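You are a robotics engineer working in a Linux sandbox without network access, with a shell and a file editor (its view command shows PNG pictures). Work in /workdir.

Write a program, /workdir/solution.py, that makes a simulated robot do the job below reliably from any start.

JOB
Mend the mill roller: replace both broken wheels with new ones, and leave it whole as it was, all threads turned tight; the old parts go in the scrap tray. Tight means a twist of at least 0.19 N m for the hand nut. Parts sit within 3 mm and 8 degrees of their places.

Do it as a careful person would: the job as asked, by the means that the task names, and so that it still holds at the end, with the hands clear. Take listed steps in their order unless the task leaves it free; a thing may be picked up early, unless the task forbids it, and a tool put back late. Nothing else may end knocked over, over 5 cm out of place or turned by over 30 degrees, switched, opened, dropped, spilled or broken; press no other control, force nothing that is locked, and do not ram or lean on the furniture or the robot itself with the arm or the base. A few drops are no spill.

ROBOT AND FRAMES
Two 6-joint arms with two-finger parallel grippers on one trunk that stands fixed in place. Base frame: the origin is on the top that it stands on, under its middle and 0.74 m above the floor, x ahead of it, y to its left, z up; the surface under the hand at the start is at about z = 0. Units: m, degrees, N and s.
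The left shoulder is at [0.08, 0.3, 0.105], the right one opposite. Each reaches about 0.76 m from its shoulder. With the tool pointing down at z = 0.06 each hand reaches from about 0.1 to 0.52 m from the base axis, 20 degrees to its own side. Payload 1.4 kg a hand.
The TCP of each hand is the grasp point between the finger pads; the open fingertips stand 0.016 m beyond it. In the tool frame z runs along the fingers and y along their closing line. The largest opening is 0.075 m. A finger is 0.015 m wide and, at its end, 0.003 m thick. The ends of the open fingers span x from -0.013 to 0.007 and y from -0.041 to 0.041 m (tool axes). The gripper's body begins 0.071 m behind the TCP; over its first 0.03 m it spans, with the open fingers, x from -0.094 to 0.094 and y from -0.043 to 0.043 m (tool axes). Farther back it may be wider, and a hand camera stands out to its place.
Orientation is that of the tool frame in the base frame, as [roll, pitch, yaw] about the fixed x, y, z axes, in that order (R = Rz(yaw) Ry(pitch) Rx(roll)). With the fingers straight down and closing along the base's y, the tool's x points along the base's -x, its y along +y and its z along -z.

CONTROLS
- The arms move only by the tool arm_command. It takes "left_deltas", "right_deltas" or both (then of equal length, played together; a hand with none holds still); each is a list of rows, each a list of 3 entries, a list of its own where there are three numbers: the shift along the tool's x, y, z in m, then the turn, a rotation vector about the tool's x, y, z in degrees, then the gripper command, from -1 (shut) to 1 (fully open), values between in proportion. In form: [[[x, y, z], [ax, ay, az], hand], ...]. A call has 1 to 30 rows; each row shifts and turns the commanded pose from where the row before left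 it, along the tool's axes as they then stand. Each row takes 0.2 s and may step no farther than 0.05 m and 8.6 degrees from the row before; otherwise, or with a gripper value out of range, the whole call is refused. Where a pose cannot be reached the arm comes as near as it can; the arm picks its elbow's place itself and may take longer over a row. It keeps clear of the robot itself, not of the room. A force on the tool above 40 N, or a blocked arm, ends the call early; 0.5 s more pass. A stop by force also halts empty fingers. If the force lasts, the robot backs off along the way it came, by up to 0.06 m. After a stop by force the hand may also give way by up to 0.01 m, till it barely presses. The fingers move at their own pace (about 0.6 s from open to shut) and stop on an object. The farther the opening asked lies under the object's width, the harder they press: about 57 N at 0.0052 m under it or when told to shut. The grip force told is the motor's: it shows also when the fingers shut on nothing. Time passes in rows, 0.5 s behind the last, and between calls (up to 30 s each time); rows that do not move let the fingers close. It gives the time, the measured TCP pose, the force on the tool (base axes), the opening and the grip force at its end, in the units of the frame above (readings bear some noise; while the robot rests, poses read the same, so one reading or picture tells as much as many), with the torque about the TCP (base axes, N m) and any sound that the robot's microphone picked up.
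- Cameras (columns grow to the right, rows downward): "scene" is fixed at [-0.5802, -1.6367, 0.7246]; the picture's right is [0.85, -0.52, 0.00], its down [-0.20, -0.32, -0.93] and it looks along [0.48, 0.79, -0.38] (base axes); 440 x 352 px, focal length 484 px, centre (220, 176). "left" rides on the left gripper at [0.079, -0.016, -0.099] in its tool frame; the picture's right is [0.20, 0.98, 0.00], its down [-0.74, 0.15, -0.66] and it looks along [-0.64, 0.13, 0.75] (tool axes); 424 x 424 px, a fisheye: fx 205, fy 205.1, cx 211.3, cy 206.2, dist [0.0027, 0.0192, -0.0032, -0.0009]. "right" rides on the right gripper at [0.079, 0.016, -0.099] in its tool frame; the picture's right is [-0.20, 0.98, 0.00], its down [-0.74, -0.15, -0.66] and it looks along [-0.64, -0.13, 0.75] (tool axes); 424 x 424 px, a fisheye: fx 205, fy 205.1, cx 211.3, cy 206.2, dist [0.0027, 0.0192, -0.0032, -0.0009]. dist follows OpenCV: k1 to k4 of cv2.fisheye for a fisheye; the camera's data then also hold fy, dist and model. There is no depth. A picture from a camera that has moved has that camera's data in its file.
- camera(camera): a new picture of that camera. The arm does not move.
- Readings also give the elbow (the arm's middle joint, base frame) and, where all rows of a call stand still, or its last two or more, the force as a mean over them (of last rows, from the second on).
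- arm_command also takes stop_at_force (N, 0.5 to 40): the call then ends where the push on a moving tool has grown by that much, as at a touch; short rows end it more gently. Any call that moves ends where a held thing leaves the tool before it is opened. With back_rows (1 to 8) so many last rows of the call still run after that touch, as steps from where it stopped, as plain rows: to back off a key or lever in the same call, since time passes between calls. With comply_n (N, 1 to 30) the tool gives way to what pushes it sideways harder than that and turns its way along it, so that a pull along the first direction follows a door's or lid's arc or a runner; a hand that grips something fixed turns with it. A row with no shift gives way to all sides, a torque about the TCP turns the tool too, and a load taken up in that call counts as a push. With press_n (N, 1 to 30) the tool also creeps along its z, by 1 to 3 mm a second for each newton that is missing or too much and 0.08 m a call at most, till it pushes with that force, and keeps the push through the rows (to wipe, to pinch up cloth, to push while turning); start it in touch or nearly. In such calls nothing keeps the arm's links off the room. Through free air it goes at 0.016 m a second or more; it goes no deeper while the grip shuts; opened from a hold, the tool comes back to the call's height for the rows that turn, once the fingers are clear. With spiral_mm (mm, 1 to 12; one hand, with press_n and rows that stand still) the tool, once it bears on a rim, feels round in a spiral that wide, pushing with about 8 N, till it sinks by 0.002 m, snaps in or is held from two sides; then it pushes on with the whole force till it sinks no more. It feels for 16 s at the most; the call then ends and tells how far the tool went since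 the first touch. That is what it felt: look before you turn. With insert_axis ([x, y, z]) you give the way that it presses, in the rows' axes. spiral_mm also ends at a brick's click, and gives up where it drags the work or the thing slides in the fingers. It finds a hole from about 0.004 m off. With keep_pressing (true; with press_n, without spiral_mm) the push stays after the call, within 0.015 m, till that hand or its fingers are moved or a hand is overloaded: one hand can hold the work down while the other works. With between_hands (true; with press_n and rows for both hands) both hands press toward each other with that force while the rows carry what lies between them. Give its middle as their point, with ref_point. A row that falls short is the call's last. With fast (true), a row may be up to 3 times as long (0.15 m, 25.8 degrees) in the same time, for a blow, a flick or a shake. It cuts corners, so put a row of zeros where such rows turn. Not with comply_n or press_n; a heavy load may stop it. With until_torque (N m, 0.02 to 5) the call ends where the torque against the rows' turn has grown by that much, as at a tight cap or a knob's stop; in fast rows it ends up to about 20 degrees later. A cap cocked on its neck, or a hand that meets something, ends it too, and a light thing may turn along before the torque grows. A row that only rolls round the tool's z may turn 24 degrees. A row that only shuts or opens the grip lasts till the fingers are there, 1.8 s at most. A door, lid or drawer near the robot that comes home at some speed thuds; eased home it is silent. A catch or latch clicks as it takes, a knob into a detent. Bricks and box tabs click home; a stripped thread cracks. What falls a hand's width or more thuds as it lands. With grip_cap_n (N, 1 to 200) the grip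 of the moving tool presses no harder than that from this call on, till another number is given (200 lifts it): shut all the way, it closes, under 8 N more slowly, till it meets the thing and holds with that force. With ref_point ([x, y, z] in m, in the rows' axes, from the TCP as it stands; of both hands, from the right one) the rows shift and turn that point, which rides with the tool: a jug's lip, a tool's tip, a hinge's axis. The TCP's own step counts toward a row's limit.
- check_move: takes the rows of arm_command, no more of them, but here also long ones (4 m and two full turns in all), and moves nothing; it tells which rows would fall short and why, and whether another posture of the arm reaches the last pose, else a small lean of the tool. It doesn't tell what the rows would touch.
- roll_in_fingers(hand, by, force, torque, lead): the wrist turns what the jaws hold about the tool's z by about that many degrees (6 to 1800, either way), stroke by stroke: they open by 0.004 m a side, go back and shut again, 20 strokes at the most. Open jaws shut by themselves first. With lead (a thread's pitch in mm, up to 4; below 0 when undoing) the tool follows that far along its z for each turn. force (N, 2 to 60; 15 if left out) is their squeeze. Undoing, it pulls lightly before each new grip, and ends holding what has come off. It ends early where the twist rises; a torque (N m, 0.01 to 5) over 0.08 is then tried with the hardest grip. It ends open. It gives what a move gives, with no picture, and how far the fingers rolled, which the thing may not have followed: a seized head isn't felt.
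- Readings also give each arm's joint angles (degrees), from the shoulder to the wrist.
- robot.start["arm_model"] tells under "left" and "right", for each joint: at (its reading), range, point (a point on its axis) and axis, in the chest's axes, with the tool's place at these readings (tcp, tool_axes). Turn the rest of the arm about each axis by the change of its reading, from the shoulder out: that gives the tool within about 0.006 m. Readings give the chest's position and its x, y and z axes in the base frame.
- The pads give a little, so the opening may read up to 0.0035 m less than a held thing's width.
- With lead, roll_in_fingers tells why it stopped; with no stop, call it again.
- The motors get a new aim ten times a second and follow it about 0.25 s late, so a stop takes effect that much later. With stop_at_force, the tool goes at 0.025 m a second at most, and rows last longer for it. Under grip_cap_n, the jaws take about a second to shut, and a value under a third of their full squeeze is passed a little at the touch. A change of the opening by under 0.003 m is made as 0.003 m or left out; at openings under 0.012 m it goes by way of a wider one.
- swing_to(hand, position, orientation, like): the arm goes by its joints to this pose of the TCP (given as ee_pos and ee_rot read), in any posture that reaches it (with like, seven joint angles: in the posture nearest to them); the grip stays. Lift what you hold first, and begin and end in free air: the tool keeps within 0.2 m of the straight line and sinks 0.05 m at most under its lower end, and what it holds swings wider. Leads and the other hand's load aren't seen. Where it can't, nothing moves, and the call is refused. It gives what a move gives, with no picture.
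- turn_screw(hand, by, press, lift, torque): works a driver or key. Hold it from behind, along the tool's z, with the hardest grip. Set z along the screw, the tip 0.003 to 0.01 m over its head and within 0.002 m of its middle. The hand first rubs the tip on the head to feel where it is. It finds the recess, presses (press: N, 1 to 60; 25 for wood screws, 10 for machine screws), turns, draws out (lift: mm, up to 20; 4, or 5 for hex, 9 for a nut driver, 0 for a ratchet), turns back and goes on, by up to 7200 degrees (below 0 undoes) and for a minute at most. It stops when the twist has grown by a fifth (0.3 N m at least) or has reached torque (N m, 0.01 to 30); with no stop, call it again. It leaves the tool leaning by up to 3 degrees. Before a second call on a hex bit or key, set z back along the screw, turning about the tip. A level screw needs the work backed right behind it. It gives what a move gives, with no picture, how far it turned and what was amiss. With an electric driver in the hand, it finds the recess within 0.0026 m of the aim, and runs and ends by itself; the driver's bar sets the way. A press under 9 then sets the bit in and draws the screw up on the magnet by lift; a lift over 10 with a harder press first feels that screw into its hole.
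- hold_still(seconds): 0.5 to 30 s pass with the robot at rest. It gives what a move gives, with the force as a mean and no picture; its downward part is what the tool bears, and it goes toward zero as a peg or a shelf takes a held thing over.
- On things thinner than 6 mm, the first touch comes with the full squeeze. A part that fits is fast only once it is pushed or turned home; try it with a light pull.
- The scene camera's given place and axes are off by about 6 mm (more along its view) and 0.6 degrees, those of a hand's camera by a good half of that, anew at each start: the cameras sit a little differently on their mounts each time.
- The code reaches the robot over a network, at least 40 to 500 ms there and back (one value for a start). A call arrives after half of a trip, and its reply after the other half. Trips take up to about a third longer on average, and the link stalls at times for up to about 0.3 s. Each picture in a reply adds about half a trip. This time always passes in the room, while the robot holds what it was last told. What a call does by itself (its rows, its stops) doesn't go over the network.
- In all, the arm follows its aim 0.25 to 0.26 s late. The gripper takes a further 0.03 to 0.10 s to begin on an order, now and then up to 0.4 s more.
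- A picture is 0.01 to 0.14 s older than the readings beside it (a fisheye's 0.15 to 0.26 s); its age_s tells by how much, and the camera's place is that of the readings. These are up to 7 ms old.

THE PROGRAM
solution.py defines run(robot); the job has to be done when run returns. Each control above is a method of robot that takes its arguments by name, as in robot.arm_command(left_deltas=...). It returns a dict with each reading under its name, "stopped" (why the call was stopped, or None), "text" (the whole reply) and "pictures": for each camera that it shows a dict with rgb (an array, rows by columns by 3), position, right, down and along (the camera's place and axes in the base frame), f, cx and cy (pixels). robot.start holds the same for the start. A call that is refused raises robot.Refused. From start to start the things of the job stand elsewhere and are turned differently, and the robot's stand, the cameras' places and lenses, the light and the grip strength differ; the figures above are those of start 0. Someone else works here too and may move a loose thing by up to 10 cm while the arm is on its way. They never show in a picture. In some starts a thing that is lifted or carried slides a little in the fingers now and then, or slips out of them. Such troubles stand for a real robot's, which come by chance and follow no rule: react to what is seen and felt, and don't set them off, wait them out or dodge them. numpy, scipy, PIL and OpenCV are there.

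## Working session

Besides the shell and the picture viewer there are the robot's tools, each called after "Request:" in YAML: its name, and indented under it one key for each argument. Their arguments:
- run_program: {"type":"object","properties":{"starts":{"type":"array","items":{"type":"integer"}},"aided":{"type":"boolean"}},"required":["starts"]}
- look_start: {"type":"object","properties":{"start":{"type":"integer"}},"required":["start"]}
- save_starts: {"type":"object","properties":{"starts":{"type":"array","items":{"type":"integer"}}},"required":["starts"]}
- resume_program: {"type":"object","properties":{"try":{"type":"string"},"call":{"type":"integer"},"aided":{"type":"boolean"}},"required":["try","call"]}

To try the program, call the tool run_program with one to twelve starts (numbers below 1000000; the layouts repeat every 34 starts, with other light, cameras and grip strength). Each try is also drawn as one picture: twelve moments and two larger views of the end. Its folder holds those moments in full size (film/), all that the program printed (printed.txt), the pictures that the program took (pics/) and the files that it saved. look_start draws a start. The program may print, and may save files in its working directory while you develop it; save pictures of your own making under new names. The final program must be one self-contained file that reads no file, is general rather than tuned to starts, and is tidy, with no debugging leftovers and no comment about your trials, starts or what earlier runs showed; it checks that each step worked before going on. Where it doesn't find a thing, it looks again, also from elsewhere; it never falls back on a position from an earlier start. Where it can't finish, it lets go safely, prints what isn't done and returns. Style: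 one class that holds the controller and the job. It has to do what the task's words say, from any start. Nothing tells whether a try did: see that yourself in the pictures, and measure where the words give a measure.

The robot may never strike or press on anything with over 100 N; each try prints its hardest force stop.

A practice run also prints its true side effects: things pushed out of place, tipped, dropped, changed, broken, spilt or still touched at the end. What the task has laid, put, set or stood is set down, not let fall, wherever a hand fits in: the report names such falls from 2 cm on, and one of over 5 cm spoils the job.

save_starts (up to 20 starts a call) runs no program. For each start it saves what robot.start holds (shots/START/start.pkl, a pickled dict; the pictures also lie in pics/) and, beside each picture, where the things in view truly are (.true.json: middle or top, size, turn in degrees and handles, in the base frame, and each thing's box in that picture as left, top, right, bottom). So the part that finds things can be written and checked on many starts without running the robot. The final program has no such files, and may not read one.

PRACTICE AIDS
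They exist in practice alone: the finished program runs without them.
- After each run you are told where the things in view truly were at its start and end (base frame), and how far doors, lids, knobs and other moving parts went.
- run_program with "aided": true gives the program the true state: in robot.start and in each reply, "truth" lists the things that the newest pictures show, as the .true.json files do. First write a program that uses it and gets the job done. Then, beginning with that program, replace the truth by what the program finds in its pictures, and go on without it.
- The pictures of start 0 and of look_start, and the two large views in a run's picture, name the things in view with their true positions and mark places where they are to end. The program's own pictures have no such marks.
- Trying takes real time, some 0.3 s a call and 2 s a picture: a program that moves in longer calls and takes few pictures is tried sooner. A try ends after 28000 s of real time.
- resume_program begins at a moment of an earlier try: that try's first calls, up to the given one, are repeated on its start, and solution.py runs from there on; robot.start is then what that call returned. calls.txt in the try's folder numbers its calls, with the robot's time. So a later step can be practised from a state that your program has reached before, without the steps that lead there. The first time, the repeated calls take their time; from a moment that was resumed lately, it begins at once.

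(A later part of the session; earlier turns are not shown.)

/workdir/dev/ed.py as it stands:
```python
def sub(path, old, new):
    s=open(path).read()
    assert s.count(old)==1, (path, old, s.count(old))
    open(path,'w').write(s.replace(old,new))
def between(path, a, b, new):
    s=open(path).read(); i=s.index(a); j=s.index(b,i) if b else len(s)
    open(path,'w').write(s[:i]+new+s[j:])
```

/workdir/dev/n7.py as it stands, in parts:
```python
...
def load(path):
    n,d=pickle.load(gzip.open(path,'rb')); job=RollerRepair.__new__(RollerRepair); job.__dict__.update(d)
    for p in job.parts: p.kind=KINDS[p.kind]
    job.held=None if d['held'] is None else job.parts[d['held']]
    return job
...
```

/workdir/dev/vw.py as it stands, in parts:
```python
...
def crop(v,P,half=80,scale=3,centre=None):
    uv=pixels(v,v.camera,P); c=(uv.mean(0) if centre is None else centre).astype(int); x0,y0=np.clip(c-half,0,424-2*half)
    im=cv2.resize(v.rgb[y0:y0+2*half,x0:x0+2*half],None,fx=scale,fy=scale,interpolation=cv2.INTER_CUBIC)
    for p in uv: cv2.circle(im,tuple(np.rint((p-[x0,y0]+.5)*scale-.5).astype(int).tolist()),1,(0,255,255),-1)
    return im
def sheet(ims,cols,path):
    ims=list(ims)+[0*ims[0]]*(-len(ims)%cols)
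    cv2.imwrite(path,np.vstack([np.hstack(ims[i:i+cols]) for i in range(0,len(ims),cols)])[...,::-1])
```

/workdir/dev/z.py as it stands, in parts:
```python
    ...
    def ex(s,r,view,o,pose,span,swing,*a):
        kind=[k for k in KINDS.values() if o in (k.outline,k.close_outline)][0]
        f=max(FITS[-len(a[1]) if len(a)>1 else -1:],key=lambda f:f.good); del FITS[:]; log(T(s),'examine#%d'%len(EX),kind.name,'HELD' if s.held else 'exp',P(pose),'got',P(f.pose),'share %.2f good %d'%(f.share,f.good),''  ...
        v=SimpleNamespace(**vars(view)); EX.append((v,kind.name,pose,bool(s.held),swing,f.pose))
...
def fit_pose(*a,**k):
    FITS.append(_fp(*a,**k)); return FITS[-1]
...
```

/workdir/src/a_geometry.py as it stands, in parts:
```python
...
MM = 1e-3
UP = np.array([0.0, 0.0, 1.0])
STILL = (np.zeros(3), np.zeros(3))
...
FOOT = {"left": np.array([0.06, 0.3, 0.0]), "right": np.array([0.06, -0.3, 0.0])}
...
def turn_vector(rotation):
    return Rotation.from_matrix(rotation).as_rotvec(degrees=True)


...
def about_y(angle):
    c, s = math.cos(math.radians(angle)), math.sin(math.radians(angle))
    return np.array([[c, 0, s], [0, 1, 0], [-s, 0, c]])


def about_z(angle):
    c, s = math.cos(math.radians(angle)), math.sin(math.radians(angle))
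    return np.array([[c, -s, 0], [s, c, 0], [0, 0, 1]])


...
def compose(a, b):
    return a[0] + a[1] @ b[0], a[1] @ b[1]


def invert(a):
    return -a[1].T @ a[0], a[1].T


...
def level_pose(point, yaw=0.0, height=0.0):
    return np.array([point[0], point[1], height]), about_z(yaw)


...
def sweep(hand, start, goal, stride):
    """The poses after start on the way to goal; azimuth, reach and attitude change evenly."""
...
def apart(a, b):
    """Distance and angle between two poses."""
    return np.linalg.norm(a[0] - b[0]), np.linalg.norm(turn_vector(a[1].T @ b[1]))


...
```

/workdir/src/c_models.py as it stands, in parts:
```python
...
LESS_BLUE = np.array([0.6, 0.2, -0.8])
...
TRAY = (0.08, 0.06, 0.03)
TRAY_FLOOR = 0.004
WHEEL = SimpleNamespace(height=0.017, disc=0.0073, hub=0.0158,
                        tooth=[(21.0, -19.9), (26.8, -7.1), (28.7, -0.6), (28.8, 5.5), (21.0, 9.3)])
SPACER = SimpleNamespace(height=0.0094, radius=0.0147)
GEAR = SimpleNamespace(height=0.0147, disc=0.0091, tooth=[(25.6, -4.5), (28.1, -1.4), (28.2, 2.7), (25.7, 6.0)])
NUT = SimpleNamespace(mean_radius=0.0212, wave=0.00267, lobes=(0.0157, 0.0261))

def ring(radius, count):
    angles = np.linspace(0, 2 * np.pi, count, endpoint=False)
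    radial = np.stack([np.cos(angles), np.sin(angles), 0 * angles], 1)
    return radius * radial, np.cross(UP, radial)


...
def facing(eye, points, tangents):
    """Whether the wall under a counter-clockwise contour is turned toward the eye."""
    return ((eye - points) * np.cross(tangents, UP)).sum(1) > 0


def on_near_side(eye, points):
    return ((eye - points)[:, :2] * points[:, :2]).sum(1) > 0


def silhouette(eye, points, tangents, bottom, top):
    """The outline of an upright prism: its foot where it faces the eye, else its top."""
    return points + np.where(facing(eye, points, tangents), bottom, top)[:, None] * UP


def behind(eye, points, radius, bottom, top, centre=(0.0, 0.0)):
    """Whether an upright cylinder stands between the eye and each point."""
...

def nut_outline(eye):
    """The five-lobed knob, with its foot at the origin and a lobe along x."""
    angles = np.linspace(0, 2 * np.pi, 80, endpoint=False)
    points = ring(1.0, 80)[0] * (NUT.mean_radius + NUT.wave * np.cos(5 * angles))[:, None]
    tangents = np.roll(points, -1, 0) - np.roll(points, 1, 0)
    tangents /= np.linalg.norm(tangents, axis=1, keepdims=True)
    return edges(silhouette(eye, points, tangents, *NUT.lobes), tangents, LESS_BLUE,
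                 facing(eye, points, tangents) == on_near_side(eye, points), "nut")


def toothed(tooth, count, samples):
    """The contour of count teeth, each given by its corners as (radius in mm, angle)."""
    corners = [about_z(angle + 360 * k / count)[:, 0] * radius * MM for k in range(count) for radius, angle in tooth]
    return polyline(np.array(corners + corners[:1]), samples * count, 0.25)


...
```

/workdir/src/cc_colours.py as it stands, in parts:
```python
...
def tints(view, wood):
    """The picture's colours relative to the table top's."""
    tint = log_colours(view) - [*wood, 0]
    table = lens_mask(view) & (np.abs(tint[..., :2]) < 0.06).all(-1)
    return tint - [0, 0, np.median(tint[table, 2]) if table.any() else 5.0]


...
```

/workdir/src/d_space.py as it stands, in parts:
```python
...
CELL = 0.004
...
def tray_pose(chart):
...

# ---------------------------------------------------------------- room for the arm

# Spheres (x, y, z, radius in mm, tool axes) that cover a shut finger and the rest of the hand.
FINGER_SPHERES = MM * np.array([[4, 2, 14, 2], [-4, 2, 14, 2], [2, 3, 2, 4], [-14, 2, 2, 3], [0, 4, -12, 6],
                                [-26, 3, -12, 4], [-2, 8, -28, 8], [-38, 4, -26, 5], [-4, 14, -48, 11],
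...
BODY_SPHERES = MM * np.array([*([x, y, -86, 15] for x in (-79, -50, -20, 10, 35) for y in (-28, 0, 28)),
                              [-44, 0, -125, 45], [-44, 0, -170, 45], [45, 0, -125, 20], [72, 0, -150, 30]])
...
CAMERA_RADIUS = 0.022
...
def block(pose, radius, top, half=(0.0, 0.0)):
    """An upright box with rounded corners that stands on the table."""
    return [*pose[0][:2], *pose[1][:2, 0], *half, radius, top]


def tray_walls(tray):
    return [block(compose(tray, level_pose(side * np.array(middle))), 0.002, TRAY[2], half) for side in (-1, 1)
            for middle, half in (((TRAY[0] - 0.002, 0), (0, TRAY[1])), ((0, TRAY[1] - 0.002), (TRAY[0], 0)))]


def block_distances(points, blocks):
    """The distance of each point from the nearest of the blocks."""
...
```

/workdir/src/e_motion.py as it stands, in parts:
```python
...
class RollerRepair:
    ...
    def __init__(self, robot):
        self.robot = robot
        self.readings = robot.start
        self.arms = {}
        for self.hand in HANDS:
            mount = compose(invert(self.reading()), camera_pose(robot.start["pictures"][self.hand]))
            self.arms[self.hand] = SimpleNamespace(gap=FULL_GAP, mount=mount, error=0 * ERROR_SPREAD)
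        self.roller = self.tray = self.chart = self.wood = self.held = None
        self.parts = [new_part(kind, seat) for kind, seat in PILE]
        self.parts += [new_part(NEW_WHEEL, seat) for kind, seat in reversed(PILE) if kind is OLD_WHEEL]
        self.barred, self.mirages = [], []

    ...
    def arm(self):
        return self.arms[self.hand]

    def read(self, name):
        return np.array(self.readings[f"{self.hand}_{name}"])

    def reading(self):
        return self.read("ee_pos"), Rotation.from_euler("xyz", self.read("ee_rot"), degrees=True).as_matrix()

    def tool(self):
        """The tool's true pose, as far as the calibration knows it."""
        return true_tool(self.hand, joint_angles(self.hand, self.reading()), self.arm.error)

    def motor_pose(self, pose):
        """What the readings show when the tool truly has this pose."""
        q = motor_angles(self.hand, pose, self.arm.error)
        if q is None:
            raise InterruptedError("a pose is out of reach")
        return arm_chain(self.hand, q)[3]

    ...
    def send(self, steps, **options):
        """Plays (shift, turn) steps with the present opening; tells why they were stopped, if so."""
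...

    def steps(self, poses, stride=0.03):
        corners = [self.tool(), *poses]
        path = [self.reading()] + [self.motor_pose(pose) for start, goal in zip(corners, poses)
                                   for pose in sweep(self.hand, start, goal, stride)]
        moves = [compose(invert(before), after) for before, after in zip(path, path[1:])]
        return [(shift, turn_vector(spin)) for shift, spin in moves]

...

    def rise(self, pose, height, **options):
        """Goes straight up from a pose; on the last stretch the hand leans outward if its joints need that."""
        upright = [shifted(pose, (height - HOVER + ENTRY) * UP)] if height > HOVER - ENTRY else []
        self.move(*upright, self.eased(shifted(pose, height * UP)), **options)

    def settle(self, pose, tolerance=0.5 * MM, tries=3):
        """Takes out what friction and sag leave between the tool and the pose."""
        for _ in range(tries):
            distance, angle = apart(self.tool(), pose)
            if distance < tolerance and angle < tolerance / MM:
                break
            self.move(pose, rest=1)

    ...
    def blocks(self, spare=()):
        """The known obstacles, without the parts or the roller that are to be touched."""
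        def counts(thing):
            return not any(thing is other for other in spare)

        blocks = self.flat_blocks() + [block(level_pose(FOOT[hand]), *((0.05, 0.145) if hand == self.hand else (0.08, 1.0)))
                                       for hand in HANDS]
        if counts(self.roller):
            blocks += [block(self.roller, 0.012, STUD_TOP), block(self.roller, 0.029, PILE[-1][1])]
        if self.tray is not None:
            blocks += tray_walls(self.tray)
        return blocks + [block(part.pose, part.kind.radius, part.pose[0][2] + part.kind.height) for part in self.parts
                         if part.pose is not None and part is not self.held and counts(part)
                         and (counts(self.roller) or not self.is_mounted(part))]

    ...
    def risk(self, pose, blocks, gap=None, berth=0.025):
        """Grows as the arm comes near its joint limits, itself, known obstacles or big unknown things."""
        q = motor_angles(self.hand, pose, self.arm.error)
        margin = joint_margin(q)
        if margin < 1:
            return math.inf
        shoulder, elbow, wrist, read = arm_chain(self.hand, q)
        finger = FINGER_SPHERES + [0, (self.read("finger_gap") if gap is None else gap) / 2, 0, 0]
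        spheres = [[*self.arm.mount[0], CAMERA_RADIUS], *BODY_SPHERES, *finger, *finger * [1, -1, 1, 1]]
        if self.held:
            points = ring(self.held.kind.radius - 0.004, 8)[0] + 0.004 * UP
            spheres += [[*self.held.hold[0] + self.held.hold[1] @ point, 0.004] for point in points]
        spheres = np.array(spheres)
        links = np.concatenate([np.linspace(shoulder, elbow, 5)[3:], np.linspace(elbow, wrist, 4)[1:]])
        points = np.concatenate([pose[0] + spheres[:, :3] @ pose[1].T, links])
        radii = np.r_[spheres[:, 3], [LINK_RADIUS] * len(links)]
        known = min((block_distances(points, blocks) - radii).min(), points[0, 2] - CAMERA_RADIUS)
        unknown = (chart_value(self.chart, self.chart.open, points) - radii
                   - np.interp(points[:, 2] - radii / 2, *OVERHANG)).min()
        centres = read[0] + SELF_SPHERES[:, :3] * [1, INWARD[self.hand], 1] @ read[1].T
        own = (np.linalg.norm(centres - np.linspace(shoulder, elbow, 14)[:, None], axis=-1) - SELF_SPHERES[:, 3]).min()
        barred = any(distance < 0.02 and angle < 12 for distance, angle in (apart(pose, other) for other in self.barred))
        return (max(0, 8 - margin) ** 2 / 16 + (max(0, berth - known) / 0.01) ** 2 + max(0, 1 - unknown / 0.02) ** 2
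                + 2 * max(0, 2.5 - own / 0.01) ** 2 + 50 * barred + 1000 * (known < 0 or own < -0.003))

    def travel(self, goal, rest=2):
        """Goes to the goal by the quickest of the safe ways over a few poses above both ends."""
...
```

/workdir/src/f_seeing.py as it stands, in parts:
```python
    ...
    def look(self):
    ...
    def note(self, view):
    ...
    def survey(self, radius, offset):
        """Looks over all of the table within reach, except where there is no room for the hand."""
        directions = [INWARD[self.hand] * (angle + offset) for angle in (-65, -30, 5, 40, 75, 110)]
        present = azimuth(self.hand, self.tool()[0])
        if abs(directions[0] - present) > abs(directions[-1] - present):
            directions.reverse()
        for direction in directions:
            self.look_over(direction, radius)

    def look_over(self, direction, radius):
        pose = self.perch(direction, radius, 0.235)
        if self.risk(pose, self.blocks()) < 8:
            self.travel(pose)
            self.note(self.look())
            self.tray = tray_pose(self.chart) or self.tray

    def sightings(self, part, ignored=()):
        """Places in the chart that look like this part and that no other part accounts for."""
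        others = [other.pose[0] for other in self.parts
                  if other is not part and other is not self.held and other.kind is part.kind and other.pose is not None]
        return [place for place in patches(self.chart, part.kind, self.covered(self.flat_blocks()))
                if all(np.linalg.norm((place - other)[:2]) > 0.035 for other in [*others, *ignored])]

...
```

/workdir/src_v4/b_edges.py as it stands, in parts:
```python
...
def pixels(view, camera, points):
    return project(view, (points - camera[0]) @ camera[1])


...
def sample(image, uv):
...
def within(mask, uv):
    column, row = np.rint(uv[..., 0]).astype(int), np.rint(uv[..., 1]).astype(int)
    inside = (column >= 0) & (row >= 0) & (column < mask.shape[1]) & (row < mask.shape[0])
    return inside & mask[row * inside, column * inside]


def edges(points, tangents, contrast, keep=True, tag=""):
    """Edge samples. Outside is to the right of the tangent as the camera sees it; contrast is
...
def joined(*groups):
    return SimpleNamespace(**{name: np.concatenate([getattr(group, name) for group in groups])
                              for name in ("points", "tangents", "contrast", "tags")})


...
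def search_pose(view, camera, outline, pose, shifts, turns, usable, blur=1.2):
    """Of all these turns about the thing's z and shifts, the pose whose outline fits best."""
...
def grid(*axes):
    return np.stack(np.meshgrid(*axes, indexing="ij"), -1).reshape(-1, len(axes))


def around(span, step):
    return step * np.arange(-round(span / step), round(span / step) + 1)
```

```bash
cd /workdir && rm -rf src_v5 && cp -r src src_v5 && cat > /tmp/e3.py <<'EOF'
exec(open('/workdir/dev/ed.py').read())
M='/workdir/src/c_models.py'; D='/workdir/src/d_space.py'; E='/workdir/src/e_motion.py'; G='/workdir/src/g_job.py'; F='/workdir/src/f_seeing.py'; C='/workdir/src/cc_colours.py'
# hopper
sub(M,'TRAY_FLOOR = 0.004\n','TRAY_FLOOR = 0.004\nHOPPER = (0.132, 0.143)\n')
sub(D,'''

# ---------------------------------------------------------------- room for the arm
''','''

def hopper_pose(views, wood, centre):
    """The hopper has the table's colour; it is known by its rim, a square brighter than all around it."""
    side, near = around(0.95, 2 * CELL), around(0.22, 2 * CELL)
    cells = (grid(side, side, [HOPPER[1]]) + centre).reshape(len(side), len(side), 3)
    spots = [pixels(view, view.camera, cells) for view in views]
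    shown = np.array([within(view.usable, uv) for view, uv in zip(views, spots)])[..., None]
    tint = (shown * [sample(tints(view, wood), uv) for view, uv in zip(views, spots)]).sum(0) / shown.sum(0).clip(1)
    wooden = (np.abs(tint[..., :2]).max(-1) < 0.2) & (tint[..., 2] > -0.6) & shown.any((0, -1))
    bright = (tint[..., 2] - np.abs(tint[..., 1])).clip(-1, 0.5)
    best = 0.14, None
    for yaw in range(0, 90, 4):
        beyond = [(grid(near, near, [0]) @ about_z(yaw + quarter))[:, 0].reshape(len(near), -1) - HOPPER[0]
                  for quarter in range(0, 360, 90)]
        steps = [-np.sign(beyond[k]) * (np.abs(beyond[k]) < 0.025) * (np.maximum(beyond[k - 1], beyond[k - 3]) < -0.02)
                 for k in range(4)]
        inside = np.max(beyond, 0) < -0.01
        score = (np.min([cv2.filter2D(bright, -1, 2 * step / np.abs(step).sum()) for step in steps], 0)
                 - 2 * cv2.filter2D(1.0 - wooden, -1, inside / inside.sum()))
        if score.max() > best[0]:
            best = score.max(), level_pose(cells.reshape(-1, 3)[score.argmax()], yaw)
    return best[1]


# ---------------------------------------------------------------- room for the arm
''')
sub(E,'self.roller = self.tray = self.chart','self.roller = self.tray = self.hopper = self.chart')
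sub(E,'''            blocks += tray_walls(self.tray)
''','''            blocks += tray_walls(self.tray)
        if self.hopper is not None:
            blocks += [block(self.hopper, 0.01, HOPPER[1], [HOPPER[0] - 0.015] * 2)]
''')
sub(F,'''        for direction in directions:
            self.look_over(direction, radius)
''','''        views = [view for view in (self.look_over(direction, radius) for direction in directions) if view]
        if views and self.hopper is None:
            self.hopper = hopper_pose(views, self.wood, FOOT[self.hand])
''')
sub(F,'''        if self.risk(pose, self.blocks()) < 8:
            self.travel(pose)
            self.note(self.look())
            self.tray = tray_pose(self.chart) or self.tray
''','''        if self.risk(pose, self.blocks()) >= 8:
            return None
        self.travel(pose)
        view = self.note(self.look())
        self.tray = tray_pose(self.chart) or self.tray
        return view
''')
sub(F,'''                if all(np.linalg.norm((place - other)[:2]) > 0.035 for other in [*others, *ignored])]''',
'''                if np.linalg.norm(place - FOOT[self.hand]) < 0.62
                and all(np.linalg.norm((place - other)[:2]) > 0.035 for other in [*others, *ignored])]''')
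# contact
between(E,'    def steps(self, poses, stride=0.03):','    def rise(self','''    def path(self, poses, stride):
        """The poses, at most a stride apart, from the tool's present one through these."""
        corners = [self.tool(), *poses]
        return corners[:1] + [pose for start, goal in zip(corners, poses) for pose in sweep(self.hand, start, goal, stride)]

    def steps(self, poses, stride=0.03):
        path = [self.reading()] + [self.motor_pose(pose) for pose in self.path(poses, stride)[1:]]
        moves = [compose(invert(before), after) for before, after in zip(path, path[1:])]
        return [(shift, turn_vector(spin)) for shift, spin in moves]

    def move(self, *poses, stride=0.03, rest=0):
        """Moves through the poses, then stands still for rest rows; backs out if something holds the arm."""
        path = self.path(poses, stride)
        stopped = self.send(self.steps(poses, stride) + [STILL] * rest)
        out_of_reach = any("out of reach" in key for key in self.readings)
        if stopped or apart(self.tool(), poses[-1])[0] > (0.008 if out_of_reach else 0.025):
            self.barred.append(poses[-1])
            if not stopped and not out_of_reach:
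                passed = path[:max(1, np.argmin([apart(self.tool(), pose)[0] for pose in path]))]
                self.send(self.steps(passed[:-7:-1], stride))
            raise InterruptedError(stopped or "the arm does not get to a pose")

''')
sub(E,'''        """Takes out what friction and sag leave between the tool and the pose."""''','''        """Takes out what friction and sag leave between the tool and the pose, unless something is in the way."""''')
sub(E,'if distance < tolerance and angle < tolerance / MM:','if distance < tolerance and angle < tolerance / MM or np.linalg.norm(self.read("force")) > 16:')
sub(E,'''        known = min((block_distances(points, blocks) - radii).min(), points[0, 2] - CAMERA_RADIUS)
''','''        known = min((block_distances(points, blocks) - radii).min(), (points[:, 2] - radii)[:1 + len(BODY_SPHERES)].min())
''')
# fallen nut
sub(M,'lobes=(0.0157, 0.0261))','lobes=(0.0157, 0.0261), middle=0.021, stem=0.0118, insert=0.0066)')
between(M,'def nut_outline(eye):','def toothed(','''def knob_contour():
    angles = np.linspace(0, 2 * np.pi, 80, endpoint=False)
    points = ring(1.0, 80)[0] * (NUT.mean_radius + NUT.wave * np.cos(5 * angles))[:, None]
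    tangents = np.roll(points, -1, 0) - np.roll(points, 1, 0)
    return points, tangents / np.linalg.norm(tangents, axis=1, keepdims=True)


def nut_outline(eye):
    """The five-lobed knob, with its foot at the origin and a lobe along x."""
    points, tangents = knob_contour()
    return edges(silhouette(eye, points, tangents, *NUT.lobes), tangents, LESS_BLUE,
                 facing(eye, points, tangents) == on_near_side(eye, points), "nut")


def prism_outline(eye, points, tangents, ends, hiders):
    """The outline of a blue prism seen from any side, where no cylinder (radius, bottom, top) overlaps it."""
    walls = facing(eye, points, tangents)
    lines = [(points + end * UP, tangents * np.sign(eye[2] - end), walls != (side * (eye[2] - end) > 0))
             for end, side in zip(ends, (-1, 1))]
    lines += [(points + height * UP, np.outer(2 * walls - 1, UP), walls != np.roll(walls, -1))
              for height in np.linspace(*ends, 7)[1:-1]]
    return joined(*(edges(spots, along, LESS_BLUE, keep & ~np.any([behind(eye, 2 * spots - eye, *hider) for hider in hiders], 0))
                    for spots, along, keep in lines))


def tilted_nut_outline(eye, tilt, height):
    """The nut tilted about y, with the middle of its knob at this height over the origin."""
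    axes = about_y(tilt) @ about_z(180)
    foot = height * UP - NUT.middle * axes[:, 2]
    eye = (eye - foot) @ axes
    insert, along = ring(NUT.insert, 16)
    outline = joined(prism_outline(eye, *knob_contour(), NUT.lobes, [(NUT.stem, 0, NUT.middle), (0.018, *NUT.lobes)]),
                     prism_outline(eye, *ring(NUT.stem, 36), (0, NUT.lobes[0]), [(NUT.mean_radius, *NUT.lobes)]),
                     edges(insert, -along, -LESS_BLUE, eye[2] < -0.3 * np.linalg.norm(eye)))
    return edges(foot + outline.points @ axes.T, outline.tangents @ axes.T, outline.contrast)


''')
EOF
python3 /tmp/e3.py && cat > /tmp/n1.py <<'EOF'
exec(open('/workdir/dev/vw.py').read())
EX=pickle.load(open('/workdir/runs/026_start46/ex.pkl','rb'))
ims=[]
for i in (35,36,37,38,39,40,45,46,50,52,55,57):
    v,k,pose,held,sw,got=EX[i]; out=[]; fits=[]
    for tilt,h,per in ((0,0.021,72),(180,0.0065,72),(90,0.0195,360),(65,0.02,360)):
        o=partial(tilted_nut_outline,tilt=tilt,height=h); t=time.time()
        p0=level_pose((0.1165,-0.096) if i>36 else pose[0])
        p=search_pose(v,v.camera,o,p0,grid(around(.012,1.5*MM),around(.012,1.5*MM),[0]),around(per/2,6),v.usable)
        f=fit_pose(v,v.camera,o,p,(3,3,3,1,1,3),v.usable); fits.append((f.share,f,o))
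        out.append('%d: %.2f/%d z%.1f %.1fs'%(tilt,f.share,f.good,f.pose[0][2]/MM,time.time()-t))
    _,f,o=max(fits,key=lambda a:a[0]); print(i,' | '.join(out),f.pose[0]/MM)
    P=o(compose(invert(f.pose),v.camera)[0]).points@f.pose[1].T+f.pose[0]
    ims.append(crop(v,P,45,4))
sheet(ims,4,'/workdir/pics/ex.png')
EOF
python3 /tmp/n1.py
```

```text
35 0: 0.83/81 z0.1 0.1s | 180: 0.29/35 z1.7 0.1s | 90: 0.36/34 z3.1 0.4s | 65: 0.54/49 z-1.2 0.4s [131.3 -32.2   0.1]
36 0: 0.72/76 z0.7 0.1s | 180: 0.35/41 z1.9 0.1s | 90: 0.27/24 z-0.6 0.5s | 65: 0.46/46 z-0.9 0.5s [132.1 -32.8   0.7]
37 0: 0.54/49 z-9.7 0.1s | 180: 0.76/81 z1.2 0.1s | 90: 0.27/25 z-2.7 0.5s | 65: 0.31/33 z-2.5 0.4s [117.3 -92.5   1.2]
38 0: 0.27/25 z2.2 0.1s | 180: 0.51/59 z0.2 0.1s | 90: 0.60/56 z-3.1 0.5s | 65: 0.33/37 z-2.9 0.4s [ 121.  -103.5   -3.1]
39 0: 0.41/36 z-6.3 0.1s | 180: 0.72/78 z1.0 0.1s | 90: 0.41/43 z-2.4 0.5s | 65: 0.19/20 z4.3 0.4s [118.5 -92.4   1. ]
40 0: 0.24/25 z-2.3 0.1s | 180: 0.65/71 z0.5 0.1s | 90: 0.36/35 z0.5 0.4s | 65: 0.29/30 z-0.6 0.4s [119.1 -92.5   0.5]
45 0: 0.53/53 z-8.4 0.1s | 180: 0.65/75 z4.3 0.1s | 90: 0.35/33 z-1.0 0.4s | 65: 0.46/40 z-1.1 0.4s [118.4 -93.8   4.3]
46 0: 0.45/47 z1.3 0.1s | 180: 0.64/77 z4.8 0.1s | 90: 0.38/36 z-1.8 0.4s | 65: 0.41/36 z-2.2 0.4s [119.3 -95.3   4.8]
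50 0: 0.35/35 z0.2 0.1s | 180: 0.47/50 z-0.6 0.1s | 90: 0.26/23 z-1.0 0.5s | 65: 0.23/18 z-1.9 0.4s [115.2 -94.2  -0.6]
52 0: 0.41/37 z-7.4 0.1s | 180: 0.63/66 z3.9 0.1s | 90: 0.27/30 z-1.0 0.4s | 65: 0.22/23 z-1.2 0.4s [117.6 -94.2   3.9]
55 0: 0.25/29 z-1.2 0.1s | 180: 0.64/78 z-3.4 0.1s | 90: 0.39/35 z-2.0 0.4s | 65: 0.36/29 z-2.8 0.4s [118.7 -93.1  -3.4]
57 0: 0.30/33 z2.3 0.1s | 180: 0.65/74 z-0.8 0.1s | 90: 0.29/31 z1.9 0.5s | 65: 0.30/32 z-0.2 0.4s [119.1 -91.   -0.8]
```

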